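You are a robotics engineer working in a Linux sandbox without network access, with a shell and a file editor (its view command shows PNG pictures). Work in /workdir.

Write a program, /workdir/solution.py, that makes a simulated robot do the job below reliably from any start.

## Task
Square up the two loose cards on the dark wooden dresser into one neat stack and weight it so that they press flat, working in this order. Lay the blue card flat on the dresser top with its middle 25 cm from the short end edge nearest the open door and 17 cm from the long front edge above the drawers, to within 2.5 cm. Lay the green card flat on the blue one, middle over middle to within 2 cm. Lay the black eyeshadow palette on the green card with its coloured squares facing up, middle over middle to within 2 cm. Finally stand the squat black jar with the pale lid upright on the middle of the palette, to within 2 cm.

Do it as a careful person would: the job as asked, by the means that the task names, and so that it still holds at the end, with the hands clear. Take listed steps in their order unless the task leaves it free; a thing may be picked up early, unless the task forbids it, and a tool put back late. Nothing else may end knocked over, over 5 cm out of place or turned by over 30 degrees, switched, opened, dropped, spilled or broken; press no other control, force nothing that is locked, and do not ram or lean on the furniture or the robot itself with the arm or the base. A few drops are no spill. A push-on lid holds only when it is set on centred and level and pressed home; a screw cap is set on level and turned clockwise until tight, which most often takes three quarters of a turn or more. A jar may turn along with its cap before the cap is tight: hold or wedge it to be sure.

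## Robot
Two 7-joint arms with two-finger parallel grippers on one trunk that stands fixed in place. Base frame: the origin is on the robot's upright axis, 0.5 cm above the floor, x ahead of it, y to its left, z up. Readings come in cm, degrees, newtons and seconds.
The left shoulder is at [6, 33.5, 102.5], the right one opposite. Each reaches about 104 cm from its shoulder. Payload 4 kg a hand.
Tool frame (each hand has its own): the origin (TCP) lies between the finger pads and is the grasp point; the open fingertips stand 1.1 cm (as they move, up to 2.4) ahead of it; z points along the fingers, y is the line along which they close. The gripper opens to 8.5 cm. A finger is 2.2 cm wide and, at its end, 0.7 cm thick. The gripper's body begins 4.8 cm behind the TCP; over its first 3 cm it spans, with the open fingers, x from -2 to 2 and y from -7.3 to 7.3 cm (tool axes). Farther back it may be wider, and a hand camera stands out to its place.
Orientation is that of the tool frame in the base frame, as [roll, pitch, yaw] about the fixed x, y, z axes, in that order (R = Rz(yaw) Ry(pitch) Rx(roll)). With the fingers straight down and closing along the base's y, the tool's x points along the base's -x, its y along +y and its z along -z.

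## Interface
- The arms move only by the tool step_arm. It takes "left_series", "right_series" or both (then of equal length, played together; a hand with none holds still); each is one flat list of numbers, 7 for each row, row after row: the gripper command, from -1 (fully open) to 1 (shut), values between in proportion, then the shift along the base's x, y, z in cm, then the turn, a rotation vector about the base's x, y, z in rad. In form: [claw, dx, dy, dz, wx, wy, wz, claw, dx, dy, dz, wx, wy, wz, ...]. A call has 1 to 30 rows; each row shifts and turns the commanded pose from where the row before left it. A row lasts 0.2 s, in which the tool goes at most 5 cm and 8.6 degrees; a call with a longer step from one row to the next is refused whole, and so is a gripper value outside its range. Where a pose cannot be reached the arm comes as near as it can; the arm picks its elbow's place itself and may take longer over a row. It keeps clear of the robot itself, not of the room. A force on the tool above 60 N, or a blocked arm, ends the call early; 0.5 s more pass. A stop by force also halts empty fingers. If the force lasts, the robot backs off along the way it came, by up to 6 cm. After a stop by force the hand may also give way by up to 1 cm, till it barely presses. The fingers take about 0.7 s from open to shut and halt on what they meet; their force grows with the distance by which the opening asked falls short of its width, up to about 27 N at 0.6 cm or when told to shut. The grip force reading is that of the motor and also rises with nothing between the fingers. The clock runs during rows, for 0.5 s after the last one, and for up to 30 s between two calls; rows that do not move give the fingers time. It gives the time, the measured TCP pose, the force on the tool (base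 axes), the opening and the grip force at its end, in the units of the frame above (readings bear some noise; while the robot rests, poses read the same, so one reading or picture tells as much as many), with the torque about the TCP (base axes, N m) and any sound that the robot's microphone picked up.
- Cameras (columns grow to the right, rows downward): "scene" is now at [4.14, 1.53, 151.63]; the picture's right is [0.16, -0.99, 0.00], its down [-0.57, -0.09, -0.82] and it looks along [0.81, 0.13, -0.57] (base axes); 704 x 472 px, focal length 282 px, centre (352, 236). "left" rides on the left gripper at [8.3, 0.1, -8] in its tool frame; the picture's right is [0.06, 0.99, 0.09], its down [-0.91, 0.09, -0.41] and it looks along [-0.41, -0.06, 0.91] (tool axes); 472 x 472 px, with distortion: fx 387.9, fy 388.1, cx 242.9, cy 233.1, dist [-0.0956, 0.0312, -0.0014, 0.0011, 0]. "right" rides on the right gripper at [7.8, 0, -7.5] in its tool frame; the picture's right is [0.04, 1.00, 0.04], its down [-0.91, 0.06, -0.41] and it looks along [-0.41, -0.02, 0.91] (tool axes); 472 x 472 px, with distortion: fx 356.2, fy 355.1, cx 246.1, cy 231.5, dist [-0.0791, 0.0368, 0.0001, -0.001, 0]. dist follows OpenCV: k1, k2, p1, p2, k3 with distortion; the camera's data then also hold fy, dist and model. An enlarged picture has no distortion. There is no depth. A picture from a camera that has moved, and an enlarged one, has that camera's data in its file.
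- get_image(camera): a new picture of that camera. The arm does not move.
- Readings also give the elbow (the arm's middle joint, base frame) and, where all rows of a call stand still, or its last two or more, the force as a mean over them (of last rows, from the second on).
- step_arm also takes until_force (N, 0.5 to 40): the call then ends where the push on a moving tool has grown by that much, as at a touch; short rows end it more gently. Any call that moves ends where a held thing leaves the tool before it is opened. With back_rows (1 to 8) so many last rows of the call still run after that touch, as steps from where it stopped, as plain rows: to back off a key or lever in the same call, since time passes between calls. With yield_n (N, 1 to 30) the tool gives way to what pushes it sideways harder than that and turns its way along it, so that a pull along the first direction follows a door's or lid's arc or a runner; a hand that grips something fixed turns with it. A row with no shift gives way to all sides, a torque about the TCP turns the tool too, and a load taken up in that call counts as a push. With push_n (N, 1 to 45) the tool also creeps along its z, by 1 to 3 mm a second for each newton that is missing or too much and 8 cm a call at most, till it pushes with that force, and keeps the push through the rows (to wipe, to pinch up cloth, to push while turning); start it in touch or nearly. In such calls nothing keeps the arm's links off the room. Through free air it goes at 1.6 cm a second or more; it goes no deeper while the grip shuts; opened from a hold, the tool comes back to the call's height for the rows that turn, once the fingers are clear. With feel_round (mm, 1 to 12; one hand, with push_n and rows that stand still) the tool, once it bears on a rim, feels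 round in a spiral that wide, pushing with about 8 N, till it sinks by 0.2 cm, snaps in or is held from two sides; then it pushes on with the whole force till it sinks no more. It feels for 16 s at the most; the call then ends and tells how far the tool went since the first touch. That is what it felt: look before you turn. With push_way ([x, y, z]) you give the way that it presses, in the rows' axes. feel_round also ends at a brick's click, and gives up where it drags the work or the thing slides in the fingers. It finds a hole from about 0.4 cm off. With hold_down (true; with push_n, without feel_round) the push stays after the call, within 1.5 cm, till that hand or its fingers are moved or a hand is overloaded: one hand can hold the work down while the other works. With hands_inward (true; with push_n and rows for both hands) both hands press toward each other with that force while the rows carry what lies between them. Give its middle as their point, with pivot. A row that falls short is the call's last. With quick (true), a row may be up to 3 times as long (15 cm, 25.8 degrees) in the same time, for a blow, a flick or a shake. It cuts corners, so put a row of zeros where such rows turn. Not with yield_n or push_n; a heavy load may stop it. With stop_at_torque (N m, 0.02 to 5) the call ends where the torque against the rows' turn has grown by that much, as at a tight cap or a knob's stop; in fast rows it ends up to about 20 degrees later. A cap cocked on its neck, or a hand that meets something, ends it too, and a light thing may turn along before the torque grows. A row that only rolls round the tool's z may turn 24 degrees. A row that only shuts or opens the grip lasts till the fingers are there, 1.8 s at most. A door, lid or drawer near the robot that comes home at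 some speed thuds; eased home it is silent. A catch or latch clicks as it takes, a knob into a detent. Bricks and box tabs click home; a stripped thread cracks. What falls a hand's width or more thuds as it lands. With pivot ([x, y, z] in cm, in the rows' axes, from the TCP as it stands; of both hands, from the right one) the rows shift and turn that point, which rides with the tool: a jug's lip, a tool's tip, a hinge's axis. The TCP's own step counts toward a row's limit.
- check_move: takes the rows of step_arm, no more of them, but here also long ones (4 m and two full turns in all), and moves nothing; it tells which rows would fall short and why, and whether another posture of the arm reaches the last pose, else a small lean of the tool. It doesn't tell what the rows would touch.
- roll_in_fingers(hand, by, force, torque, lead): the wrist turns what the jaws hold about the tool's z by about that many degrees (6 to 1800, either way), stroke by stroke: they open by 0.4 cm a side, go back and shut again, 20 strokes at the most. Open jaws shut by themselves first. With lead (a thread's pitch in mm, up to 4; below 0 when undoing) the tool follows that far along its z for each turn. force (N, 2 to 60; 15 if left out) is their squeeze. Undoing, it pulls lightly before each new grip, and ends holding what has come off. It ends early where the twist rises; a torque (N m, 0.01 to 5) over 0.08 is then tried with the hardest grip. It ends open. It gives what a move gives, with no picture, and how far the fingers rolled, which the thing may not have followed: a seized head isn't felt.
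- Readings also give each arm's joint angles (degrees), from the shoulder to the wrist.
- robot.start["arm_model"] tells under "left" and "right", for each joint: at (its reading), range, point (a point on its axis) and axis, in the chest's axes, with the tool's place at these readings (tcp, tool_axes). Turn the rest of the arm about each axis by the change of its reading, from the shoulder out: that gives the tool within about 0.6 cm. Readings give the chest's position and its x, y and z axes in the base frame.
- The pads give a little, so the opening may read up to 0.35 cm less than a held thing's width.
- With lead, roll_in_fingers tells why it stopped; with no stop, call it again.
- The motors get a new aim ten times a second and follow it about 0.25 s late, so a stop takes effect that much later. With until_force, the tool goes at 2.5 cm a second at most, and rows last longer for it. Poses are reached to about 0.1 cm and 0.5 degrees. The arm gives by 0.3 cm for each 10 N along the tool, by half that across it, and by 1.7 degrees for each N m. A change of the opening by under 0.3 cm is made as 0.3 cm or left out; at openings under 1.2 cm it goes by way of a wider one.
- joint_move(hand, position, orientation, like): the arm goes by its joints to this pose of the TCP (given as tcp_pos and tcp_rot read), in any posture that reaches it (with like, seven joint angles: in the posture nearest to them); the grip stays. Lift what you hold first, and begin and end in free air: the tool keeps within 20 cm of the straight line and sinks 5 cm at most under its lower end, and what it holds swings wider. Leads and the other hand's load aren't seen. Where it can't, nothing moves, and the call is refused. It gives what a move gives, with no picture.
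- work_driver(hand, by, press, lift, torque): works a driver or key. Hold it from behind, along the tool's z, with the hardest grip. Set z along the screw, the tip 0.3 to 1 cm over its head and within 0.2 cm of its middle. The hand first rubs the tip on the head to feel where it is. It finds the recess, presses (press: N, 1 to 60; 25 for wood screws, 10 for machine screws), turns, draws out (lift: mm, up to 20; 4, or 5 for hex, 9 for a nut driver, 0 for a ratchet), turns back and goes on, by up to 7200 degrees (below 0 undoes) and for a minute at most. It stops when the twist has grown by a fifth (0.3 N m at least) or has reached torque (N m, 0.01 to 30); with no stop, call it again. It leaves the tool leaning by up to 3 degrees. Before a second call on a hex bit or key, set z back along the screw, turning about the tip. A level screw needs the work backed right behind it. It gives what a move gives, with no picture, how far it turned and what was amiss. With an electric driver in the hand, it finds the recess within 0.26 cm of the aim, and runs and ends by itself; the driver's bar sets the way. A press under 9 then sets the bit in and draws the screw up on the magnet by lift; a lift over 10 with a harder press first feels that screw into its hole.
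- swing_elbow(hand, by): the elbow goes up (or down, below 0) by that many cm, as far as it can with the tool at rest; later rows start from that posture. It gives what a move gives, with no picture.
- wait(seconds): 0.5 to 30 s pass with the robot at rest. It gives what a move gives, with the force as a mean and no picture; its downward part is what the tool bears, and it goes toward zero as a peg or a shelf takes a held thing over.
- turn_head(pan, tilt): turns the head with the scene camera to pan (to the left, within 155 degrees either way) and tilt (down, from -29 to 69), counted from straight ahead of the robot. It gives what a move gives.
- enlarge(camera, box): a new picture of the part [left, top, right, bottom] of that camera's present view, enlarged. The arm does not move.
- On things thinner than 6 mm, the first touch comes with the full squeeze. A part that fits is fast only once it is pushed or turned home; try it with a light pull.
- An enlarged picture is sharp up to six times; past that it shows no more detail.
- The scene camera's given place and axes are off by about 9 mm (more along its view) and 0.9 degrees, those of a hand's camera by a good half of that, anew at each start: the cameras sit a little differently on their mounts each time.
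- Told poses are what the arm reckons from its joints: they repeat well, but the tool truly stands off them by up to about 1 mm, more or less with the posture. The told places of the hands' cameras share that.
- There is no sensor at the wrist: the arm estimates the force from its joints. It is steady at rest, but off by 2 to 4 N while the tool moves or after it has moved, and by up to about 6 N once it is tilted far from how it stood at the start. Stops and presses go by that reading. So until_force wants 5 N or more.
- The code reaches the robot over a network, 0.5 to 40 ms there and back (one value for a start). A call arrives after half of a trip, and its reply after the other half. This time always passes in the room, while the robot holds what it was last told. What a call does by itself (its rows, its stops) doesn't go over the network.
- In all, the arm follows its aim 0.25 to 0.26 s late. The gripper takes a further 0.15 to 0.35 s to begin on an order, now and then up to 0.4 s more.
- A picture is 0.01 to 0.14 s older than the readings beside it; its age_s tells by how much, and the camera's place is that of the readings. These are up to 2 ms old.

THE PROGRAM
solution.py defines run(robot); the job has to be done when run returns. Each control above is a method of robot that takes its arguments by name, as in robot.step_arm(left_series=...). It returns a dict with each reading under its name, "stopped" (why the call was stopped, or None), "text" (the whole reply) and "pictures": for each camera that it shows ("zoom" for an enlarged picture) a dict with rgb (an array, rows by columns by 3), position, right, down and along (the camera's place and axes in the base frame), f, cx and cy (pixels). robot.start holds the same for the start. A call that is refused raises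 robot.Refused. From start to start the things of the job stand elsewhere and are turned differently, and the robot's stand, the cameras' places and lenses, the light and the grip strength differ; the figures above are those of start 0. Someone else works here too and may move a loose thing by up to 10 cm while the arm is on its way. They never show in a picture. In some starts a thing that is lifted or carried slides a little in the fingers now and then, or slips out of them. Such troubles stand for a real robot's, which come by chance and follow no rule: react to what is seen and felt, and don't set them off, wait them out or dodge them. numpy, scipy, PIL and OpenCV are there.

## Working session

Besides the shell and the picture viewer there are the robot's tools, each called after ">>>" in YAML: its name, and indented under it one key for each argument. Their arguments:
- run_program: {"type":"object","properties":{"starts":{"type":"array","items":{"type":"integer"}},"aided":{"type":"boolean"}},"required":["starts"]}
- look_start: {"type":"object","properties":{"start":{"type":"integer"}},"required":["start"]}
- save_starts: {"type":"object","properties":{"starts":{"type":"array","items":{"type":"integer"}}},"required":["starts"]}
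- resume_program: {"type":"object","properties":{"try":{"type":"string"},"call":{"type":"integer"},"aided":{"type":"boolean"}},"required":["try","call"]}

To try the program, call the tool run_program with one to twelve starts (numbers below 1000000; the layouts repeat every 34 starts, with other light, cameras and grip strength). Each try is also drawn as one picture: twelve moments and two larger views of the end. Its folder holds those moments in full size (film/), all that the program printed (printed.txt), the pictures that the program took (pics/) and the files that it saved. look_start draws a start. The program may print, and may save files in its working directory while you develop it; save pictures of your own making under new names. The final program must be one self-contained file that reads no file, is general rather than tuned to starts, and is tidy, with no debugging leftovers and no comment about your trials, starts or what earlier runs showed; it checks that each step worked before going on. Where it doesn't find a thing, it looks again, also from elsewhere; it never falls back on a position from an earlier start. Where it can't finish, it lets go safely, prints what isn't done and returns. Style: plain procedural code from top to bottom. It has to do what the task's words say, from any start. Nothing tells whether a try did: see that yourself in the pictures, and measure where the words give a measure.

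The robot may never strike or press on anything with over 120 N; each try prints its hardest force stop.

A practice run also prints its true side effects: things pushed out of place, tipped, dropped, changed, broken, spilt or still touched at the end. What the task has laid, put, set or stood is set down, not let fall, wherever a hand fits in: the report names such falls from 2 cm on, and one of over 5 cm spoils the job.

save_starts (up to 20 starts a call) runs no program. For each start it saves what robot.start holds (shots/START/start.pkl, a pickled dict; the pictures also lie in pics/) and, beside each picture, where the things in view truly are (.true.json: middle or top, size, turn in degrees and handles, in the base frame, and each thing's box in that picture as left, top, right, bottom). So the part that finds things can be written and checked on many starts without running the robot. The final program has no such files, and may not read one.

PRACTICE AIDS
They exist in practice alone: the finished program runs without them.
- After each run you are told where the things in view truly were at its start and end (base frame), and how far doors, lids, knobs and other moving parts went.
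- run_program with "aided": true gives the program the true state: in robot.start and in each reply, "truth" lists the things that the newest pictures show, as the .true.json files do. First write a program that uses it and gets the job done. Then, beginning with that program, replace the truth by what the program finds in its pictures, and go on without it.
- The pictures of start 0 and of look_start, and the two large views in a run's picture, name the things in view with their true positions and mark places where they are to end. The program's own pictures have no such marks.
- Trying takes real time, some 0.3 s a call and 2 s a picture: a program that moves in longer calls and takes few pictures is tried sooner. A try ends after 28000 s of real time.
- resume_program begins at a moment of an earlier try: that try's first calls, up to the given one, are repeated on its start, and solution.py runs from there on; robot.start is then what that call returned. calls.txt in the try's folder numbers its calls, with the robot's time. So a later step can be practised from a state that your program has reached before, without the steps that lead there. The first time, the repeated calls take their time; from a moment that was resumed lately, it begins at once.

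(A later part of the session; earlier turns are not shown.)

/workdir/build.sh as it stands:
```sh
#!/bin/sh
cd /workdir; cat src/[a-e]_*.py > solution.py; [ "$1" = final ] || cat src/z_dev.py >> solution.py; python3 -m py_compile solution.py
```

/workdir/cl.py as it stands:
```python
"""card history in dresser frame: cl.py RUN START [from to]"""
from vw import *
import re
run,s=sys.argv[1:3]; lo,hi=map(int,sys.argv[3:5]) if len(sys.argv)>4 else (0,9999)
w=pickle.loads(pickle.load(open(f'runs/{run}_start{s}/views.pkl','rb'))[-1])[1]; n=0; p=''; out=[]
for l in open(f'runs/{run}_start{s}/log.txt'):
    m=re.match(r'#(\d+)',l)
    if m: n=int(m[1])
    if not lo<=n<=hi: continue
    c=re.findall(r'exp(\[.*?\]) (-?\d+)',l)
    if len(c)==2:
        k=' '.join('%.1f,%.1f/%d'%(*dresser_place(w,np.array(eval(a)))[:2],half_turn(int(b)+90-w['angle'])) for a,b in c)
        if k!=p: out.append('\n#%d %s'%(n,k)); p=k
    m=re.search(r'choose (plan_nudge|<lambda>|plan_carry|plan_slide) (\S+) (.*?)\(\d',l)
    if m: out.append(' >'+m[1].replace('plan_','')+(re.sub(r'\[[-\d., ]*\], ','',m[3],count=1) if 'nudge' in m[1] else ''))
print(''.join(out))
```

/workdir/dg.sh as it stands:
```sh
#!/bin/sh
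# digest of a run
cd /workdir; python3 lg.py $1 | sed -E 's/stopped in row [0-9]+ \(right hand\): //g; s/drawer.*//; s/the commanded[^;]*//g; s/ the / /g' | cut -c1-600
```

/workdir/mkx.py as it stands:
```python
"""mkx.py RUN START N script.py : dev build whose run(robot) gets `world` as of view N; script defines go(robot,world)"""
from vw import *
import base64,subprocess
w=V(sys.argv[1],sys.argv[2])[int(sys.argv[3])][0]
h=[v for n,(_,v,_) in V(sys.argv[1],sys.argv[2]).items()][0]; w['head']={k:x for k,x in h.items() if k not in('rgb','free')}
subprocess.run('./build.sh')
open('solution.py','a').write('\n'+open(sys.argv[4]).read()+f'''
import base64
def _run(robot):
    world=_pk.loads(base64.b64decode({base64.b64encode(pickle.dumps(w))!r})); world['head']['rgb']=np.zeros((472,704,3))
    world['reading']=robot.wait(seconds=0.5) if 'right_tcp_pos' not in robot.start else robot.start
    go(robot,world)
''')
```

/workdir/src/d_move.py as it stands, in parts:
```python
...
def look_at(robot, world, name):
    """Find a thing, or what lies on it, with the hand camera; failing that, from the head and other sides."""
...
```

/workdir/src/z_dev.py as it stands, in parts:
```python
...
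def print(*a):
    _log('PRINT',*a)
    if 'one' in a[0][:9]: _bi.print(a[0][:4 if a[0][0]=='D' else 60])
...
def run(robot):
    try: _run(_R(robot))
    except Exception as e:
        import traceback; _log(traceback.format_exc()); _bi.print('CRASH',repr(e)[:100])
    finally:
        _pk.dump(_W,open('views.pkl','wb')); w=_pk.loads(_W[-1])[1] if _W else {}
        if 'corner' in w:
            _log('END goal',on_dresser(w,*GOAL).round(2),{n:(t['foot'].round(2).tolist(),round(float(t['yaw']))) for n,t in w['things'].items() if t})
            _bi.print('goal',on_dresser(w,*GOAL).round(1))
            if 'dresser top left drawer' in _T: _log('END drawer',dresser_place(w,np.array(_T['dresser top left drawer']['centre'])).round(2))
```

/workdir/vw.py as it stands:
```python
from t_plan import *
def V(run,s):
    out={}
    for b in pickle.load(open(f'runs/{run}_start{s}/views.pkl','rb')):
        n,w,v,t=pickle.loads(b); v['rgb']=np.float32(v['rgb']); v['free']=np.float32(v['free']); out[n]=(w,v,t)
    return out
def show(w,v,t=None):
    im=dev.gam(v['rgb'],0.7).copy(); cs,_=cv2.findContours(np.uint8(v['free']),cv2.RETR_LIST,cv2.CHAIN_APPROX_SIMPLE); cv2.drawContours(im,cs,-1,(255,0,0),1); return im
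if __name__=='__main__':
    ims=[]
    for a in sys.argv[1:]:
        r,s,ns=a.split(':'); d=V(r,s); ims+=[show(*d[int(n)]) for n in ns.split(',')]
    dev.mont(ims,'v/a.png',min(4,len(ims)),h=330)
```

View /workdir/v/a.png

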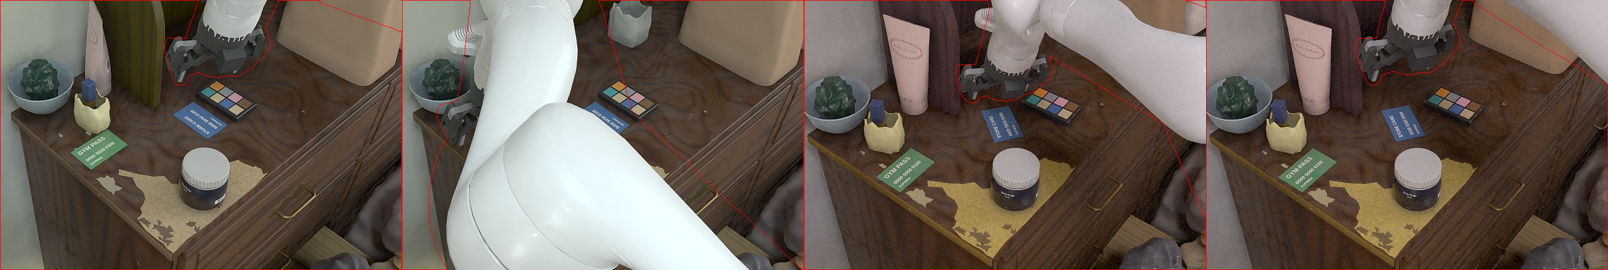

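```bash
cd /workdir; ./build.sh; python3 -c "import ast;ast.parse(open('solution.py').read())"; python3 -m pyflakes solution.py 2>/dev/null | head
```

```text
(no output)
```

>>> run_program:
  starts: [83]
  aided: true

```text
start 83: the program ran to its end; ended at 285 s after 159 calls; force stops 0; side effects: none; picture: runs/029_start83/film.png
truly, at the start (base frame, cm): expired card middle [66.3, -1.6, 78.3], turned -135.0 degrees; expired card middle [72.9, 2.8, 78.3], turned -138.0 degrees; eyeshadow palette middle [84.6, -20.9, 78.9], turned -138.0 degrees; body butter jar middle [62.7, -14.0, 81.6], turned -145.0 degrees; lid middle [62.7, -14.0, 84.7], turned -145.0 degrees; lipstick middle [80.5, 4.5, 82.9], turned -136.0 degrees; lipstick pouch middle [79.8, 4.1, 81.1], turned -136.0 degrees; shower cap middle [85.0, 13.5, 82.9], turned -138.0 degrees; hair tint bowl middle [85.3, 13.6, 81.0], turned -138.0 degrees; body lotion tube middle [89.0, 3.2, 87.5], turned -165.0 degrees
truly, at the end (base frame, cm): expired card middle [80.1, -15.7, 78.3], turned -49.0 degrees; expired card middle [79.9, -15.8, 78.4], turned -49.0 degrees; eyeshadow palette middle [79.9, -15.8, 79.1], turned -140.0 degrees; body butter jar middle [79.9, -16.0, 83.1], turned -131.0 degrees; lid middle [79.9, -16.0, 86.2], turned -131.0 degrees
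truly, parts that move: dresser top left drawer slides from 0 (shut) to 306 (open) mm: 0 at the start, 0 to 0 on the way, 0 at the end; dresser middle left drawer slides from 0 (shut) to 306 (open) mm: 0 at the start, 0 to 0 on the way, 0 at the end
Done
goal [ 80.4 -15.8  78.3]
```

```bash
cd /workdir && ./dg.sh 029; grep -c joint_move runs/029_start83/log.txt; cat > x3.py <<'E'
def go(robot,world):
    look_at(robot,world,'blue'); _bi.print(np.round(world['reading']['right_joint angles']))
E
python3 mkx.py 025 83 77 x3.py
```

```text
83 | #42 green: green is not where it was.; #111 touch 0.70; #130 jar: jar slid in fingers.; 
3
```

>>> resume_program:
  try: "025_start83"
  call: 76

```text
start 83: the program ran to its end; ended at 168 s after 5 calls; force stops 0; side effects: none; picture: runs/030_start83/film.png
truly, at the start (base frame, cm): expired card middle [66.3, -1.6, 78.3], turned -135.0 degrees; expired card middle [72.9, 2.8, 78.3], turned -138.0 degrees; eyeshadow palette middle [84.6, -20.9, 78.9], turned -138.0 degrees; body butter jar middle [62.7, -14.0, 81.6], turned -145.0 degrees; lid middle [62.7, -14.0, 84.7], turned -145.0 degrees; lipstick middle [80.5, 4.5, 82.9], turned -136.0 degrees; lipstick pouch middle [79.8, 4.1, 81.1], turned -136.0 degrees; shower cap middle [85.0, 13.5, 82.9], turned -138.0 degrees; hair tint bowl middle [85.3, 13.6, 81.0], turned -138.0 degrees; body lotion tube middle [89.0, 3.2, 87.5], turned -165.0 degrees
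truly, at the end (base frame, cm): expired card middle [80.0, -15.6, 78.3], turned -49.0 degrees; expired card middle [67.8, 4.6, 78.3], turned -109.0 degrees; eyeshadow palette middle [84.6, -20.9, 78.9], turned -138.0 degrees; body butter jar middle [62.7, -14.0, 81.6], turned -145.0 degrees; lid middle [62.7, -14.0, 84.7], turned -145.0 degrees; lipstick middle [80.5, 4.5, 82.9], turned -136.0 degrees; lipstick pouch middle [79.8, 4.1, 81.1], turned -136.0 degrees; body lotion tube middle [89.0, 3.2, 87.5], turned -165.0 degrees; shower cap middle [85.0, 13.5, 82.9], turned -138.0 degrees; hair tint bowl middle [85.3, 13.6, 81.0], turned -138.0 degrees; dresser top left drawer middle [82.5, -24.6, 62.3], slid to 0.0 (shut 0.0, open 30.6); paper bag middle [101.0, -45.9, 95.9], turned -138.0 degrees
truly, parts that move: dresser top left drawer slides from 0 (shut) to 306 (open) mm: 0 at the start, 0 to 0 on the way, 0 at the end; dresser middle left drawer slides from 0 (shut) to 306 (open) mm: 0 at the start, 0 to 0 on the way, 0 at the end
[ -5.  58. -53.  57.  53.  63. -28.]
goal [ 80.4 -15.8  78.2]
```

```bash
cd /workdir && ./build.sh && cp solution.py good_029.py
```

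```text
(no output)
```

>>> run_program:
  starts: [136,137,138,139,140,141,142,143,144,145,146,147]
  aided: true

```text
start 136: the program ran to its end; ended at 360 s after 190 calls; force stops 0; side effects: none; picture: runs/031_start136/film.png
truly, at the start (base frame, cm): expired card middle [63.4, 7.2, 77.5], turned -91.0 degrees; expired card middle [63.9, 14.5, 77.5], turned -94.0 degrees; eyeshadow palette middle [91.3, 5.6, 78.1], turned -99.0 degrees; body butter jar middle [71.1, -2.3, 80.9], turned -90.0 degrees; lid middle [71.1, -2.3, 83.9], turned -90.0 degrees; lipstick middle [65.6, 22.7, 82.1], turned -104.0 degrees; lipstick pouch middle [65.2, 22.0, 80.4], turned -104.0 degrees; shower cap middle [68.4, 32.6, 82.1], turned -103.0 degrees; hair tint bowl middle [68.6, 32.8, 80.3], turned -103.0 degrees; body lotion tube middle [76.5, 23.3, 86.7], turned -130.0 degrees
truly, at the end (base frame, cm): expired card middle [83.6, 9.0, 77.5], turned -53.0 degrees; expired card middle [83.6, 8.7, 77.6], turned -54.0 degrees; eyeshadow palette middle [83.6, 8.7, 78.3], turned -144.0 degrees; body butter jar middle [83.9, 8.4, 82.4], turned -88.0 degrees; lipstick middle [65.6, 22.7, 82.1], turned -104.0 degrees; lipstick pouch middle [65.2, 22.0, 80.4], turned -104.0 degrees; shower cap middle [68.4, 32.6, 82.1], turned -103.0 degrees; hair tint bowl middle [68.6, 32.8, 80.3], turned -103.0 degrees
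truly, parts that move: dresser top left drawer slides from 0 (shut) to 306 (open) mm: 0 at the start, 0 to 0 on the way, 0 at the end; dresser middle left drawer slides from 0 (shut) to 306 (open) mm: 0 at the start, 0 to 0 on the way, 0 at the end
Done
goal [84.   8.9 77.5]

start 137: the program ran to its end; ended at 280 s after 128 calls; force stops 0; side effects: none; picture: runs/031_start137/film.png
truly, at the start (base frame, cm): expired card middle [68.8, 5.9, 78.1], turned -130.0 degrees; expired card middle [73.9, 10.8, 78.1], turned -138.0 degrees; eyeshadow palette middle [81.1, -20.4, 78.7], turned -129.0 degrees; body butter jar middle [67.9, -5.9, 81.5], turned -118.0 degrees; lid middle [67.9, -5.9, 84.5], turned -118.0 degrees; lipstick middle [78.6, 16.4, 82.7], turned -103.0 degrees; lipstick pouch middle [78.3, 15.7, 81.0], turned -103.0 degrees
truly, at the end (base frame, cm): expired card middle [84.2, -6.3, 78.1], turned -62.0 degrees; expired card middle [83.8, -6.6, 78.2], turned -61.0 degrees; eyeshadow palette middle [83.7, -6.6, 78.9], turned -151.0 degrees; body butter jar middle [83.7, -6.7, 83.0], turned -123.0 degrees
truly, parts that move: dresser top left drawer slides from 0 (shut) to 306 (open) mm: 0 at the start, 0 to 0 on the way, 0 at the end; dresser middle left drawer slides from 0 (shut) to 306 (open) mm: 0 at the start, 0 to 0 on the way, 0 at the end
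Done
goal [83.8 -6.7 78.2]

start 138: the program ran to its end; ended at 275 s after 147 calls; force stops 0; side effects: none; picture: runs/031_start138/film.png
truly, at the start (base frame, cm): expired card middle [68.5, 0.1, 78.2], turned -135.0 degrees; expired card middle [71.7, 6.2, 78.2], turned -132.0 degrees; eyeshadow palette middle [86.6, -15.9, 78.8], turned -132.0 degrees; body butter jar middle [67.1, -12.3, 81.6], turned -124.0 degrees; lipstick middle [80.3, 9.6, 82.8], turned -168.0 degrees; lid middle [67.1, -12.3, 84.6], turned -124.0 degrees; lipstick pouch middle [79.5, 9.7, 81.1], turned -168.0 degrees; body lotion tube middle [85.2, 3.1, 87.4], turned -146.0 degrees; shower cap middle [85.4, 18.0, 82.8], turned -133.0 degrees; hair tint bowl middle [85.7, 18.1, 81.0], turned -133.0 degrees
truly, at the end (base frame, cm): expired card middle [82.5, -11.2, 78.2], turned -59.0 degrees; expired card middle [82.1, -11.4, 78.3], turned -59.0 degrees; eyeshadow palette middle [82.1, -11.3, 79.0], turned -149.0 degrees; body butter jar middle [82.2, -11.4, 83.1], turned -127.0 degrees
truly, parts that move: dresser top left drawer slides from 0 (shut) to 306 (open) mm: 0 at the start, 0 to 0 on the way, 0 at the end; dresser middle left drawer slides from 0 (shut) to 306 (open) mm: 0 at the start, 0 to 0 on the way, 0 at the end
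Done
goal [ 83.4 -11.7  78.2]

start 139: the program ran to its end; ended at 256 s after 118 calls; force stops 0; side effects: none; picture: runs/031_start139/film.png
truly, at the start (base frame, cm): expired card middle [67.4, 6.9, 77.2], turned -132.0 degrees; expired card middle [71.7, 11.1, 77.2], turned -126.0 degrees; eyeshadow palette middle [85.0, -16.0, 77.8], turned -127.0 degrees; body butter jar middle [67.4, -5.4, 80.5], turned -142.0 degrees; lid middle [67.4, -5.4, 83.6], turned -142.0 degrees; lipstick middle [78.4, 17.3, 81.8], turned -151.0 degrees; lipstick pouch middle [77.6, 17.1, 80.0], turned -151.0 degrees; shower cap middle [84.0, 24.2, 81.8], turned -130.0 degrees; hair tint bowl middle [84.3, 24.3, 79.9], turned -130.0 degrees; body lotion tube middle [88.4, 12.2, 86.4], turned -110.0 degrees
truly, at the end (base frame, cm): expired card middle [83.5, -5.2, 77.2], turned 146.0 degrees; expired card middle [83.5, -5.4, 77.3], turned -34.0 degrees; eyeshadow palette middle [83.5, -5.3, 78.0], turned -124.0 degrees; body butter jar middle [83.4, -5.4, 82.0], turned -146.0 degrees
truly, parts that move: dresser top left drawer slides from 0 (shut) to 306 (open) mm: 0 at the start, 0 to 0 on the way, 0 at the end; dresser middle left drawer slides from 0 (shut) to 306 (open) mm: 0 at the start, 0 to 0 on the way, 0 at the end
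Done
goal [83.5 -5.6 77.2]

start 140: the program ran to its end; ended at 292 s after 147 calls; force stops 0; side effects: none; picture: runs/031_start140/film.png
truly, at the start (base frame, cm): expired card middle [63.0, -0.2, 78.1], turned -134.0 degrees; expired card middle [68.0, 7.1, 78.1], turned -132.0 degrees; eyeshadow palette middle [76.3, -18.0, 78.7], turned -129.0 degrees; body butter jar middle [61.6, -11.4, 81.5], turned -128.0 degrees; lid middle [61.6, -11.4, 84.5], turned -128.0 degrees; lipstick middle [76.7, 7.3, 82.7], turned -109.0 degrees; shower cap middle [78.8, 19.3, 82.7], turned -130.0 degrees; lipstick pouch middle [76.2, 6.6, 81.0], turned -109.0 degrees; hair tint bowl middle [79.1, 19.3, 80.9], turned -130.0 degrees; body lotion tube middle [85.8, 9.6, 87.3], turned -124.0 degrees; dresser top left drawer middle [82.1, -18.8, 62.2], slid to 0.0 (shut 0.0, open 30.6)
truly, at the end (base frame, cm): expired card middle [78.9, -9.9, 78.1], turned -65.0 degrees; expired card middle [78.9, -9.9, 78.2], turned -65.0 degrees; eyeshadow palette middle [78.7, -9.8, 78.9], turned -155.0 degrees; body butter jar middle [78.8, -9.9, 83.0], turned -132.0 degrees
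truly, parts that move: dresser top left drawer slides from 0 (shut) to 306 (open) mm: 0 at the start, 0 to 0 on the way, 0 at the end; dresser middle left drawer slides from 0 (shut) to 306 (open) mm: 0 at the start, 0 to 0 on the way, 0 at the end
Done
goal [ 78.7 -10.3  78. ]

start 141: the program ran to its end; ended at 340 s after 169 calls; force stops 0; side effects: none; picture: runs/031_start141/film.png
truly, at the start (base frame, cm): expired card middle [68.4, 2.4, 79.0], turned -139.0 degrees; expired card middle [74.5, 8.0, 79.0], turned -129.0 degrees; eyeshadow palette middle [86.1, -14.0, 79.6], turned -128.0 degrees; body butter jar middle [67.9, -7.9, 82.3], turned -136.0 degrees; lid middle [67.9, -7.9, 85.4], turned -136.0 degrees; lipstick middle [81.3, 12.9, 83.6], turned -153.0 degrees; lipstick pouch middle [80.5, 12.7, 81.8], turned -153.0 degrees; shower cap middle [86.9, 20.5, 83.6], turned -122.0 degrees; hair tint bowl middle [87.2, 20.6, 81.7], turned -122.0 degrees; body lotion tube middle [90.2, 7.6, 88.2], turned -117.0 degrees
truly, at the end (base frame, cm): expired card middle [85.6, -9.5, 79.0], turned -62.0 degrees; expired card middle [85.0, -9.3, 79.1], turned -64.0 degrees; eyeshadow palette middle [85.1, -9.2, 79.8], turned -154.0 degrees; body butter jar middle [85.2, -9.3, 83.8], turned -142.0 degrees
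truly, parts that move: dresser top left drawer slides from 0 (shut) to 306 (open) mm: 0 at the start, 0 to 0 on the way, 0 at the end; dresser middle left drawer slides from 0 (shut) to 306 (open) mm: 0 at the start, 0 to 0 on the way, 0 at the end
Done
goal [85.1 -9.4 78.9]

start 142: the program ran to its end; ended at 276 s after 145 calls; force stops 0; side effects: none; picture: runs/031_start142/film.png
truly, at the start (base frame, cm): expired card middle [69.5, -0.1, 78.2], turned -141.0 degrees; expired card middle [74.6, 6.8, 78.2], turned -133.0 degrees; eyeshadow palette middle [87.9, -17.4, 78.8], turned -130.0 degrees; body butter jar middle [66.7, -11.1, 81.6], turned -129.0 degrees; lid middle [66.7, -11.1, 84.6], turned -129.0 degrees; lipstick middle [84.0, 5.7, 82.8], turned -119.0 degrees; lipstick pouch middle [83.4, 5.1, 81.1], turned -119.0 degrees; shower cap middle [88.0, 17.5, 82.8], turned -136.0 degrees; hair tint bowl middle [88.3, 17.6, 81.0], turned -136.0 degrees
truly, at the end (base frame, cm): expired card middle [84.7, -11.7, 78.2], turned -64.0 degrees; expired card middle [84.4, -11.8, 78.3], turned -65.0 degrees; eyeshadow palette middle [84.4, -11.8, 79.0], turned -155.0 degrees; body butter jar middle [84.5, -11.8, 83.1], turned -133.0 degrees
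truly, parts that move: dresser top left drawer slides from 0 (shut) to 306 (open) mm: 0 at the start, 0 to 0 on the way, 0 at the end; dresser middle left drawer slides from 0 (shut) to 306 (open) mm: 0 at the start, 0 to 0 on the way, 0 at the end
Done
goal [ 84.7 -11.9  78.2]

start 143: the program ran to its end; ended at 282 s after 131 calls; force stops 0; side effects: none; picture: runs/031_start143/film.png
truly, at the start (base frame, cm): expired card middle [70.5, 8.9, 78.0], turned -132.0 degrees; expired card middle [74.8, 13.9, 78.0], turned -125.0 degrees; eyeshadow palette middle [87.1, -13.2, 78.6], turned -124.0 degrees; body butter jar middle [70.9, -3.6, 81.4], turned -132.0 degrees; lid middle [70.9, -3.6, 84.4], turned -132.0 degrees; lipstick middle [83.4, 17.2, 82.6], turned -119.0 degrees; lipstick pouch middle [82.8, 16.6, 80.9], turned -119.0 degrees; shower cap middle [85.9, 27.0, 82.6], turned -128.0 degrees; hair tint bowl middle [86.2, 27.1, 80.8], turned -128.0 degrees; body lotion tube middle [91.0, 16.2, 87.2], turned -134.0 degrees
truly, at the end (base frame, cm): expired card middle [86.6, -2.7, 78.0], turned -60.0 degrees; expired card middle [86.7, -2.7, 78.1], turned -60.0 degrees; eyeshadow palette middle [86.8, -2.7, 78.8], turned -150.0 degrees; body butter jar middle [86.8, -2.8, 82.9], turned -136.0 degrees
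truly, parts that move: dresser top left drawer slides from 0 (shut) to 306 (open) mm: 0 at the start, 0 to 0 on the way, 0 at the end; dresser middle left drawer slides from 0 (shut) to 306 (open) mm: 0 at the start, 0 to 0 on the way, 0 at the end
Done
goal [86.5 -2.6 78. ]

start 144: the program ran to its end; ended at 252 s after 130 calls; force stops 0; side effects: none; picture: runs/031_start144/film.png
truly, at the start (base frame, cm): expired card middle [68.3, 0.3, 77.1], turned -140.0 degrees; expired card middle [75.6, 5.7, 77.1], turned -142.0 degrees; eyeshadow palette middle [88.2, -18.2, 77.7], turned -133.0 degrees; body butter jar middle [68.0, -11.2, 80.4], turned -151.0 degrees; lid middle [68.0, -11.2, 83.5], turned -151.0 degrees; lipstick middle [83.3, 7.9, 81.7], turned -111.0 degrees; lipstick pouch middle [82.8, 7.2, 79.9], turned -111.0 degrees; shower cap middle [88.1, 16.4, 81.7], turned -138.0 degrees; hair tint bowl middle [88.4, 16.5, 79.8], turned -138.0 degrees
truly, at the end (base frame, cm): expired card middle [83.9, -12.1, 77.1], turned 143.0 degrees; expired card middle [83.9, -12.2, 77.2], turned -37.0 degrees; eyeshadow palette middle [84.0, -12.1, 77.9], turned -126.0 degrees; body butter jar middle [84.1, -12.1, 81.9], turned -151.0 degrees
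truly, parts that move: dresser top left drawer slides from 0 (shut) to 306 (open) mm: 0 at the start, 0 to 0 on the way, 0 at the end; dresser middle left drawer slides from 0 (shut) to 306 (open) mm: 0 at the start, 0 to 0 on the way, 0 at the end
Done
goal [ 83.9 -12.9  77.1]

start 145: the program ran to its end; ended at 378 s after 202 calls; force stops 0; side effects: none; picture: runs/031_start145/film.png
truly, at the start (base frame, cm): expired card middle [68.0, 11.9, 77.4], turned -125.0 degrees; expired card middle [72.9, 19.0, 77.4], turned -131.0 degrees; eyeshadow palette middle [81.3, -8.3, 78.0], turned -123.0 degrees; body butter jar middle [68.1, -1.4, 80.8], turned -140.0 degrees; lid middle [68.1, -1.4, 83.8], turned -140.0 degrees; lipstick middle [79.8, 22.5, 82.0], turned -138.0 degrees; lipstick pouch middle [79.1, 22.1, 80.3], turned -138.0 degrees; shower cap middle [84.0, 31.0, 82.0], turned -129.0 degrees; hair tint bowl middle [84.3, 31.1, 80.2], turned -129.0 degrees; body lotion tube middle [89.0, 19.5, 86.6], turned -120.0 degrees
truly, at the end (base frame, cm): expired card middle [84.2, 1.4, 77.4], turned -96.0 degrees; expired card middle [84.3, 1.3, 77.5], turned -96.0 degrees; eyeshadow palette middle [84.3, 1.4, 78.2], turned 174.0 degrees; body butter jar middle [84.4, 1.3, 82.3], turned -142.0 degrees
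truly, parts that move: dresser top left drawer slides from 0 (shut) to 306 (open) mm: 0 at the start, 0 to 0 on the way, 0 at the end; dresser middle left drawer slides from 0 (shut) to 306 (open) mm: 0 at the start, 0 to 0 on the way, 0 at the end
Done
goal [84.4  1.4 77.4]

start 146: the program ran to its end; ended at 369 s after 206 calls; force stops 0; side effects: none; picture: runs/031_start146/film.png
truly, at the start (base frame, cm): expired card middle [62.7, -1.1, 79.0], turned -134.0 degrees; expired card middle [69.0, 5.3, 79.0], turned -131.0 degrees; eyeshadow palette middle [74.3, -26.5, 79.6], turned -131.0 degrees; body butter jar middle [61.3, -12.6, 82.3], turned -139.0 degrees; lid middle [61.3, -12.6, 85.4], turned -139.0 degrees; lipstick middle [77.5, 8.6, 83.6], turned -135.0 degrees; lipstick pouch middle [76.8, 8.2, 81.8], turned -135.0 degrees; shower cap middle [81.2, 16.4, 83.6], turned -135.0 degrees; hair tint bowl middle [81.5, 16.4, 81.7], turned -135.0 degrees
truly, at the end (base frame, cm): expired card middle [78.7, -13.3, 79.0], turned -65.0 degrees; expired card middle [78.4, -13.4, 79.1], turned -65.0 degrees; eyeshadow palette middle [78.5, -13.5, 79.8], turned -160.0 degrees; body butter jar middle [78.4, -13.6, 83.8], turned -149.0 degrees; lid middle [78.4, -13.6, 86.9], turned -149.0 degrees
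truly, parts that move: dresser top left drawer slides from 0 (shut) to 306 (open) mm: 0 at the start, 0 to 0 on the way, 0 at the end; dresser middle left drawer slides from 0 (shut) to 306 (open) mm: 0 at the start, 0 to 0 on the way, 0 at the end
Done
goal [ 78.4 -13.3  78.9]

start 147: the program ran to its end; ended at 292 s after 134 calls; force stops 0; side effects: none; picture: runs/031_start147/film.png
truly, at the start (base frame, cm): expired card middle [67.8, -7.2, 78.2], turned -137.0 degrees; expired card middle [75.5, -0.7, 78.2], turned -142.0 degrees; eyeshadow palette middle [77.4, -32.0, 78.8], turned -143.0 degrees; body butter jar middle [66.4, -17.5, 81.5], turned -126.0 degrees; lid middle [66.4, -17.5, 84.6], turned -126.0 degrees
truly, at the end (base frame, cm): expired card middle [84.2, -20.0, 78.2], turned -53.0 degrees; expired card middle [84.5, -19.9, 78.3], turned -54.0 degrees; eyeshadow palette middle [84.5, -19.9, 79.0], turned -144.0 degrees; body butter jar middle [84.6, -20.0, 83.0], turned -130.0 degrees
truly, parts that move: dresser top left drawer slides from 0 (shut) to 306 (open) mm: 0 at the start, 0 to 0 on the way, 0 at the end; dresser middle left drawer slides from 0 (shut) to 306 (open) mm: 0 at the start, 0 to 0 on the way, 0 at the end
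Done
goal [ 83.4 -20.3  78.1]
```

```bash
cd /workdir && ./dg.sh 031; grep -h 'END drawer' runs/031*/log.txt | tr '\n' ' ' | sed 's/END drawer//g'; grep -h 'END goal' runs/031_start{138,147}/log.txt; python3 cl.py 031 147 20 140 | cut -c1-150 | tail -12
```

```text
136 | #44 blue: jar had to be set aside.; #70 touch 0.83; #77 blue: palette had to be set aside.; 
137 | 
138 | #46 blue: palette had to be set aside.; 
139 | 
140 | #44 blue: palette had to be set aside.; 
141 | #46 blue: palette had to be set aside.; #84 green: something has been moved.; 
142 | #44 blue: palette had to be set aside.; 
143 | 
144 | 
145 | #44 blue: jar had to be set aside.; #122 palette: jar is not where it was.; #150 palette: jar had to be set aside.; 
146 | #177 jar: jar slid in fingers.; 
147 | 
 [ 32.7   12.53 -15.89]  [ 33.01  12.62 -15.95]  [ 32.89  12.78 -15.9 ]  [ 32.98  12.89 -15.97]  [ 33.03  12.67 -15.82]  [ 32.98  12.68 -15.94]  [ 33.11  12.66 -15.92]  [ 33.03  12.7  -15.88]  [ 32.97  12.68 -15.87]  [ 33.01  12.67 -15.88]  [ 32.78  12.83 -15.95]  [ 33.04  12.51 -15.79] END goal [ 83.38 -11.7   78.2 ] {'blue': ([82.53, -11.36, 78.2], 31), 'green': ([82.14, -11.55, 78.28], 31), 'palette': ([82.18, -11.52, 78.36], 31), 'jar': ([82.27, -11.57, 79.66], 0)}
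END goal [ 83.39 -20.35  78.09] {'blue': ([84.16, -20.03, 78.09], 37), 'green': ([84.58, -19.86, 78.17], 36), 'palette': ([84.67, -19.84, 78.25], 36), 'jar': ([84.65, -19.94, 79.55], 0)}

#20 4.9,13.5/3 4.9,23.6/-1 >slide
#34 19.9,16.1/3 4.9,23.6/-1 >slide
#48 25.2,17.0/87 4.9,23.6/-1 >slide
#66 25.2,17.0/87 1.4,20.8/25 >carry
#82 25.3,17.8/87 25.4,18.1/86
```

>>> run_program:
  starts: [148,149,150,151,152,153,154,155,156,157,158]
  aided: true

```text
start 148: the program ran to its end; ended at 277 s after 132 calls; force stops 0; side effects: none; picture: runs/032_start148/film.png
truly, at the start (base frame, cm): expired card middle [70.7, 4.3, 78.5], turned -134.0 degrees; expired card middle [74.5, 11.8, 78.5], turned -130.0 degrees; eyeshadow palette middle [87.3, -16.7, 79.1], turned -134.0 degrees; body butter jar middle [70.5, -8.6, 81.9], turned -118.0 degrees; lid middle [70.5, -8.6, 84.9], turned -118.0 degrees; lipstick middle [83.3, 11.0, 83.1], turned -76.0 degrees; lipstick pouch middle [83.3, 10.2, 81.4], turned -76.0 degrees; shower cap middle [86.4, 23.0, 83.1], turned -130.0 degrees; hair tint bowl middle [86.8, 23.1, 81.3], turned -130.0 degrees
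truly, at the end (base frame, cm): expired card middle [86.4, -6.4, 78.5], turned -53.0 degrees; expired card middle [86.4, -6.4, 78.6], turned -52.0 degrees; eyeshadow palette middle [86.4, -6.6, 79.3], turned -142.0 degrees; body butter jar middle [86.6, -6.7, 83.4], turned -121.0 degrees
truly, parts that move: dresser top left drawer slides from 0 (shut) to 306 (open) mm: 0 at the start, 0 to 0 on the way, 0 at the end; dresser middle left drawer slides from 0 (shut) to 306 (open) mm: 0 at the start, 0 to 0 on the way, 0 at the end
Done
goal [86.5 -6.5 78.5]

start 149: the program ran to its end; ended at 325 s after 182 calls; force stops 0; side effects: none; picture: runs/032_start149/film.png
truly, at the start (base frame, cm): expired card middle [65.2, 0.0, 77.4], turned -140.0 degrees; expired card middle [70.4, 3.6, 77.4], turned -133.0 degrees; eyeshadow palette middle [74.6, -23.6, 78.0], turned -140.0 degrees; body butter jar middle [63.0, -14.0, 80.7], turned -156.0 degrees; lid middle [63.0, -14.0, 83.8], turned -156.0 degrees; lipstick middle [76.8, 8.8, 82.0], turned -133.0 degrees; lipstick pouch middle [76.1, 8.3, 80.2], turned -133.0 degrees; body lotion tube middle [83.9, 2.2, 86.6], turned -131.0 degrees; shower cap middle [83.5, 15.2, 82.0], turned -137.0 degrees
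truly, at the end (base frame, cm): expired card middle [79.2, -13.5, 77.4], turned -96.0 degrees; expired card middle [79.0, -13.4, 77.5], turned -97.0 degrees; eyeshadow palette middle [79.0, -13.2, 78.2], turned 174.0 degrees; body butter jar middle [79.0, -13.1, 82.2], turned -159.0 degrees
truly, parts that move: dresser top left drawer slides from 0 (shut) to 306 (open) mm: 0 at the start, 0 to 0 on the way, 0 at the end; dresser middle left drawer slides from 0 (shut) to 306 (open) mm: 0 at the start, 0 to 0 on the way, 0 at the end
Done
goal [ 79.6 -14.2  77.3]

start 150: the program ran to its end; ended at 355 s after 171 calls; force stops 1, the hardest at 60 N; side effects: none; picture: runs/032_start150/film.png
truly, at the start (base frame, cm): expired card middle [68.5, 10.4, 77.6], turned -131.0 degrees; expired card middle [72.2, 16.3, 77.6], turned -132.0 degrees; eyeshadow palette middle [85.8, -10.6, 78.2], turned -133.0 degrees; body butter jar middle [67.9, -0.8, 80.9], turned -118.0 degrees; lid middle [67.9, -0.8, 84.0], turned -118.0 degrees; lipstick middle [78.7, 21.0, 82.2], turned -104.0 degrees; lipstick pouch middle [78.3, 20.3, 80.4], turned -104.0 degrees; shower cap middle [85.0, 28.4, 82.2], turned -131.0 degrees; hair tint bowl middle [85.3, 28.5, 80.3], turned -131.0 degrees; body lotion tube middle [91.1, 17.8, 86.8], turned -138.0 degrees
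truly, at the end (base frame, cm): expired card middle [83.7, -0.6, 77.6], turned -66.0 degrees; expired card middle [83.5, -0.7, 77.7], turned -65.0 degrees; eyeshadow palette middle [83.5, -0.7, 78.4], turned -155.0 degrees; body butter jar middle [83.6, -0.7, 82.4], turned -123.0 degrees
truly, parts that move: dresser top left drawer slides from 0 (shut) to 306 (open) mm: 0 at the start, 0 to 0 on the way, 0 at the end; dresser middle left drawer slides from 0 (shut) to 306 (open) mm: 0 at the start, 0 to 0 on the way, 0 at the end
Done
goal [84.1 -1.2 77.6]

start 151: the program ran to its end; ended at 186 s after 93 calls; force stops 0; side effects: none; picture: runs/032_start151/film.png
truly, at the start (base frame, cm): expired card middle [66.3, -1.6, 78.3], turned -135.0 degrees; expired card middle [72.9, 2.8, 78.3], turned -138.0 degrees; eyeshadow palette middle [84.6, -20.9, 78.9], turned -138.0 degrees; body butter jar middle [62.7, -14.0, 81.6], turned -145.0 degrees; lid middle [62.7, -14.0, 84.7], turned -145.0 degrees; lipstick middle [80.5, 4.5, 82.9], turned -136.0 degrees; lipstick pouch middle [79.8, 4.1, 81.1], turned -136.0 degrees
truly, at the end (base frame, cm): expired card middle [80.5, -15.5, 78.3], turned -67.0 degrees; expired card middle [67.8, 4.6, 78.3], turned -110.0 degrees; eyeshadow palette middle [87.6, -26.1, 78.9], turned -160.0 degrees; body butter jar middle [62.7, -14.0, 81.6], turned -145.0 degrees; lid middle [62.7, -14.0, 84.7], turned -145.0 degrees
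truly, parts that move: dresser top left drawer slides from 0 (shut) to 306 (open) mm: 0 at the start, 0 to 0 on the way, 0 at the end; dresser middle left drawer slides from 0 (shut) to 306 (open) mm: 0 at the start, 0 to 0 on the way, 0 at the end
Not done: green, palette, jar not in place.
goal [ 80.5 -15.6  78.2]

start 152: the program ran to its end; ended at 294 s after 134 calls; force stops 0; side effects: none; picture: runs/032_start152/film.png
truly, at the start (base frame, cm): expired card middle [67.3, -5.0, 78.3], turned -139.0 degrees; expired card middle [72.2, -1.6, 78.3], turned -135.0 degrees; eyeshadow palette middle [84.3, -27.5, 78.9], turned -138.0 degrees; body butter jar middle [65.9, -18.9, 81.6], turned -145.0 degrees; lid middle [65.9, -18.9, 84.7], turned -145.0 degrees; lipstick middle [80.0, -2.4, 82.9], turned -100.0 degrees; lipstick pouch middle [79.6, -3.1, 81.1], turned -100.0 degrees; shower cap middle [85.9, 8.7, 82.9], turned -134.0 degrees; hair tint bowl middle [86.2, 8.7, 81.0], turned -134.0 degrees
truly, at the end (base frame, cm): expired card middle [81.4, -19.7, 78.3], turned -52.0 degrees; expired card middle [81.4, -19.9, 78.4], turned -52.0 degrees; eyeshadow palette middle [81.4, -19.8, 79.1], turned -142.0 degrees; body butter jar middle [81.4, -19.8, 83.1], turned -153.0 degrees; lid middle [81.4, -19.8, 86.2], turned -153.0 degrees
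truly, parts that move: dresser top left drawer slides from 0 (shut) to 306 (open) mm: 0 at the start, 0 to 0 on the way, 0 at the end; dresser middle left drawer slides from 0 (shut) to 306 (open) mm: 0 at the start, 0 to 0 on the way, 0 at the end
Done
goal [ 81.6 -20.   78.2]

start 153: the program ran to its end; ended at 338 s after 188 calls; force stops 0; side effects: none; picture: runs/032_start153/film.png
truly, at the start (base frame, cm): expired card middle [66.2, -5.1, 77.3], turned -136.0 degrees; expired card middle [72.2, 0.0, 77.3], turned -145.0 degrees; eyeshadow palette middle [83.6, -21.3, 77.9], turned -141.0 degrees; body butter jar middle [63.6, -15.1, 80.7], turned -148.0 degrees; lid middle [63.6, -15.1, 83.7], turned -148.0 degrees; lipstick middle [77.9, 5.7, 81.9], turned -142.0 degrees; lipstick pouch middle [77.1, 5.4, 80.2], turned -142.0 degrees; body lotion tube middle [82.0, -2.1, 86.5], turned -116.0 degrees
truly, at the end (base frame, cm): expired card middle [80.5, -17.9, 77.3], turned -68.0 degrees; expired card middle [80.4, -17.9, 77.4], turned -68.0 degrees; eyeshadow palette middle [80.4, -17.9, 78.1], turned -158.0 degrees; body butter jar middle [80.4, -17.9, 82.2], turned -154.0 degrees; lid middle [80.4, -17.9, 85.2], turned -154.0 degrees
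truly, parts that move: dresser top left drawer slides from 0 (shut) to 306 (open) mm: 0 at the start, 0 to 0 on the way, 0 at the end; dresser middle left drawer slides from 0 (shut) to 306 (open) mm: -0 at the start, -0 to -0 on the way, -0 at the end
Done
goal [ 80.1 -18.   77.3]

start 154: the program ran to its end; ended at 258 s after 131 calls; force stops 0; side effects: none; picture: runs/032_start154/film.png
truly, at the start (base frame, cm): expired card middle [71.4, 2.7, 77.3], turned -136.0 degrees; expired card middle [75.1, 7.5, 77.3], turned -135.0 degrees; eyeshadow palette middle [89.9, -17.9, 77.9], turned -141.0 degrees; body butter jar middle [70.4, -9.7, 80.7], turned -117.0 degrees; lid middle [70.4, -9.7, 83.7], turned -117.0 degrees; lipstick middle [82.1, 10.2, 81.9], turned -125.0 degrees; lipstick pouch middle [81.5, 9.6, 80.2], turned -125.0 degrees; shower cap middle [87.9, 19.4, 81.9], turned -154.0 degrees; body lotion tube middle [90.0, 6.8, 86.5], turned -115.0 degrees; hair tint bowl middle [88.2, 19.3, 80.1], turned -154.0 degrees
truly, at the end (base frame, cm): expired card middle [85.9, -9.9, 77.3], turned -65.0 degrees; expired card middle [85.8, -10.0, 77.4], turned -65.0 degrees; eyeshadow palette middle [85.7, -9.9, 78.1], turned -155.0 degrees; body butter jar middle [85.8, -9.7, 82.2], turned -120.0 degrees
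truly, parts that move: dresser top left drawer slides from 0 (shut) to 306 (open) mm: 0 at the start, 0 to 0 on the way, 0 at the end; dresser middle left drawer slides from 0 (shut) to 306 (open) mm: 0 at the start, 0 to 0 on the way, 0 at the end
Done
goal [85.8 -9.9 77.3]

start 155: the program ran to its end; ended at 285 s after 141 calls; force stops 0; side effects: none; picture: runs/032_start155/film.png
truly, at the start (base frame, cm): expired card middle [71.0, -0.7, 78.3], turned -134.0 degrees; expired card middle [75.8, 5.6, 78.3], turned -131.0 degrees; eyeshadow palette middle [89.8, -23.2, 78.9], turned -136.0 degrees; body butter jar middle [71.1, -11.5, 81.7], turned -116.0 degrees; lid middle [71.1, -11.5, 84.7], turned -116.0 degrees; lipstick middle [81.5, 11.5, 82.9], turned -148.0 degrees; lipstick pouch middle [80.7, 11.2, 81.2], turned -148.0 degrees; shower cap middle [88.7, 17.8, 82.9], turned -134.0 degrees
truly, at the end (base frame, cm): expired card middle [86.4, -11.9, 78.3], turned -66.0 degrees; expired card middle [86.2, -11.9, 78.4], turned -66.0 degrees; eyeshadow palette middle [86.3, -11.9, 79.1], turned -156.0 degrees; body butter jar middle [86.3, -12.0, 83.2], turned -120.0 degrees
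truly, parts that move: dresser top left drawer slides from 0 (shut) to 306 (open) mm: 0 at the start, 0 to 0 on the way, 0 at the end; dresser middle left drawer slides from 0 (shut) to 306 (open) mm: 0 at the start, 0 to 0 on the way, 0 at the end
Done
goal [ 86.4 -11.9  78.3]

start 156: the program ran to its end; ended at 275 s after 129 calls; force stops 0; side effects: none; picture: runs/032_start156/film.png
truly, at the start (base frame, cm): expired card middle [71.3, -3.4, 78.5], turned -136.0 degrees; expired card middle [77.8, -0.3, 78.5], turned -138.0 degrees; eyeshadow palette middle [79.6, -28.2, 79.1], turned -140.0 degrees; body butter jar middle [70.8, -16.9, 81.9], turned -150.0 degrees; lid middle [70.8, -16.9, 84.9], turned -150.0 degrees; shower cap middle [84.0, 13.7, 83.1], turned 173.0 degrees; hair tint bowl middle [84.2, 13.4, 81.3], turned 173.0 degrees; lipstick middle [86.2, 3.7, 83.1], turned -138.0 degrees; lipstick pouch middle [85.5, 3.3, 81.4], turned -138.0 degrees; body lotion tube middle [90.2, -4.4, 87.7], turned -122.0 degrees
truly, at the end (base frame, cm): expired card middle [86.2, -18.0, 78.5], turned -70.0 degrees; expired card middle [85.8, -17.9, 78.6], turned -70.0 degrees; eyeshadow palette middle [85.9, -17.9, 79.3], turned -160.0 degrees; body butter jar middle [85.9, -18.0, 83.4], turned -153.0 degrees
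truly, parts that move: dresser top left drawer slides from 0 (shut) to 306 (open) mm: 0 at the start, 0 to 0 on the way, 0 at the end; dresser middle left drawer slides from 0 (shut) to 306 (open) mm: 0 at the start, 0 to 0 on the way, 0 at the end
Done
goal [ 86.  -18.1  78.5]

start 157: the program ran to its end; ended at 285 s after 135 calls; force stops 0; side effects: none; picture: runs/032_start157/film.png
truly, at the start (base frame, cm): expired card middle [70.2, -0.6, 77.8], turned -142.0 degrees; expired card middle [73.8, 4.0, 77.8], turned -139.0 degrees; eyeshadow palette middle [77.8, -26.7, 78.4], turned -138.0 degrees; body butter jar middle [68.0, -11.4, 81.2], turned -139.0 degrees; lid middle [68.0, -11.4, 84.2], turned -139.0 degrees; lipstick middle [81.8, 7.3, 82.4], turned -134.0 degrees; lipstick pouch middle [81.1, 6.9, 80.7], turned -134.0 degrees; shower cap middle [88.2, 15.5, 82.4], turned -138.0 degrees; hair tint bowl middle [88.5, 15.5, 80.6], turned -138.0 degrees; body lotion tube middle [87.8, 1.4, 87.0], turned -128.0 degrees
truly, at the end (base frame, cm): expired card middle [84.3, -14.1, 77.8], turned -67.0 degrees; expired card middle [84.1, -14.1, 77.9], turned -68.0 degrees; eyeshadow palette middle [84.3, -14.2, 78.6], turned -158.0 degrees; body butter jar middle [84.6, -14.1, 82.7], turned -146.0 degrees
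truly, parts that move: dresser top left drawer slides from 0 (shut) to 306 (open) mm: 0 at the start, 0 to 0 on the way, 0 at the end; dresser middle left drawer slides from 0 (shut) to 306 (open) mm: 0 at the start, 0 to 0 on the way, 0 at the end
Done
goal [ 84.  -13.8  77.8]

start 158: the program ran to its end; ended at 252 s after 118 calls; force stops 0; side effects: none; picture: runs/032_start158/film.png
truly, at the start (base frame, cm): expired card middle [68.9, -11.5, 77.2], turned -136.0 degrees; expired card middle [76.7, -5.5, 77.2], turned -147.0 degrees; eyeshadow palette middle [83.0, -34.6, 77.8], turned -137.0 degrees; body butter jar middle [68.6, -23.0, 80.6], turned -148.0 degrees; lid middle [68.6, -23.0, 83.6], turned -148.0 degrees; lipstick middle [85.5, -3.2, 81.8], turned -142.0 degrees; lipstick pouch middle [84.7, -3.6, 80.1], turned -142.0 degrees
truly, at the end (base frame, cm): expired card middle [84.0, -24.7, 77.2], turned -65.0 degrees; expired card middle [83.8, -24.5, 77.3], turned -65.0 degrees; eyeshadow palette middle [83.8, -24.5, 78.0], turned -155.0 degrees; body butter jar middle [83.8, -24.5, 82.1], turned -151.0 degrees; lid middle [83.8, -24.5, 85.1], turned -151.0 degrees
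truly, parts that move: dresser top left drawer slides from 0 (shut) to 306 (open) mm: 0 at the start, 0 to 0 on the way, 0 at the end; dresser middle left drawer slides from 0 (shut) to 306 (open) mm: 0 at the start, 0 to 0 on the way, 0 at the end
Done
goal [ 83.7 -24.9  77.2]
```

```bash
cd /workdir; ./dg.sh 032
```

```text
148 | #79 palette: held thing left tool; ; 
149 | #46 blue: jar had to be set aside.; 
150 | #70 blue: force on tool passed its limit at 60 N (the r; 
151 | #44 blue: palette had to be set aside.; #79 green: hand fell short.; #82 green: hand fell short.; #85 green: hand fell short.; #88 green: hand fell short.; #91 green: hand fell short.; #93 Not done: green, palette, jar not in place.; 
152 | 
153 | #46 blue: palette had to be set aside.; 
154 | 
155 | #24 blue: blue is not where it was.; 
156 | 
157 | #103 touch 0.53; 
158 | 
```

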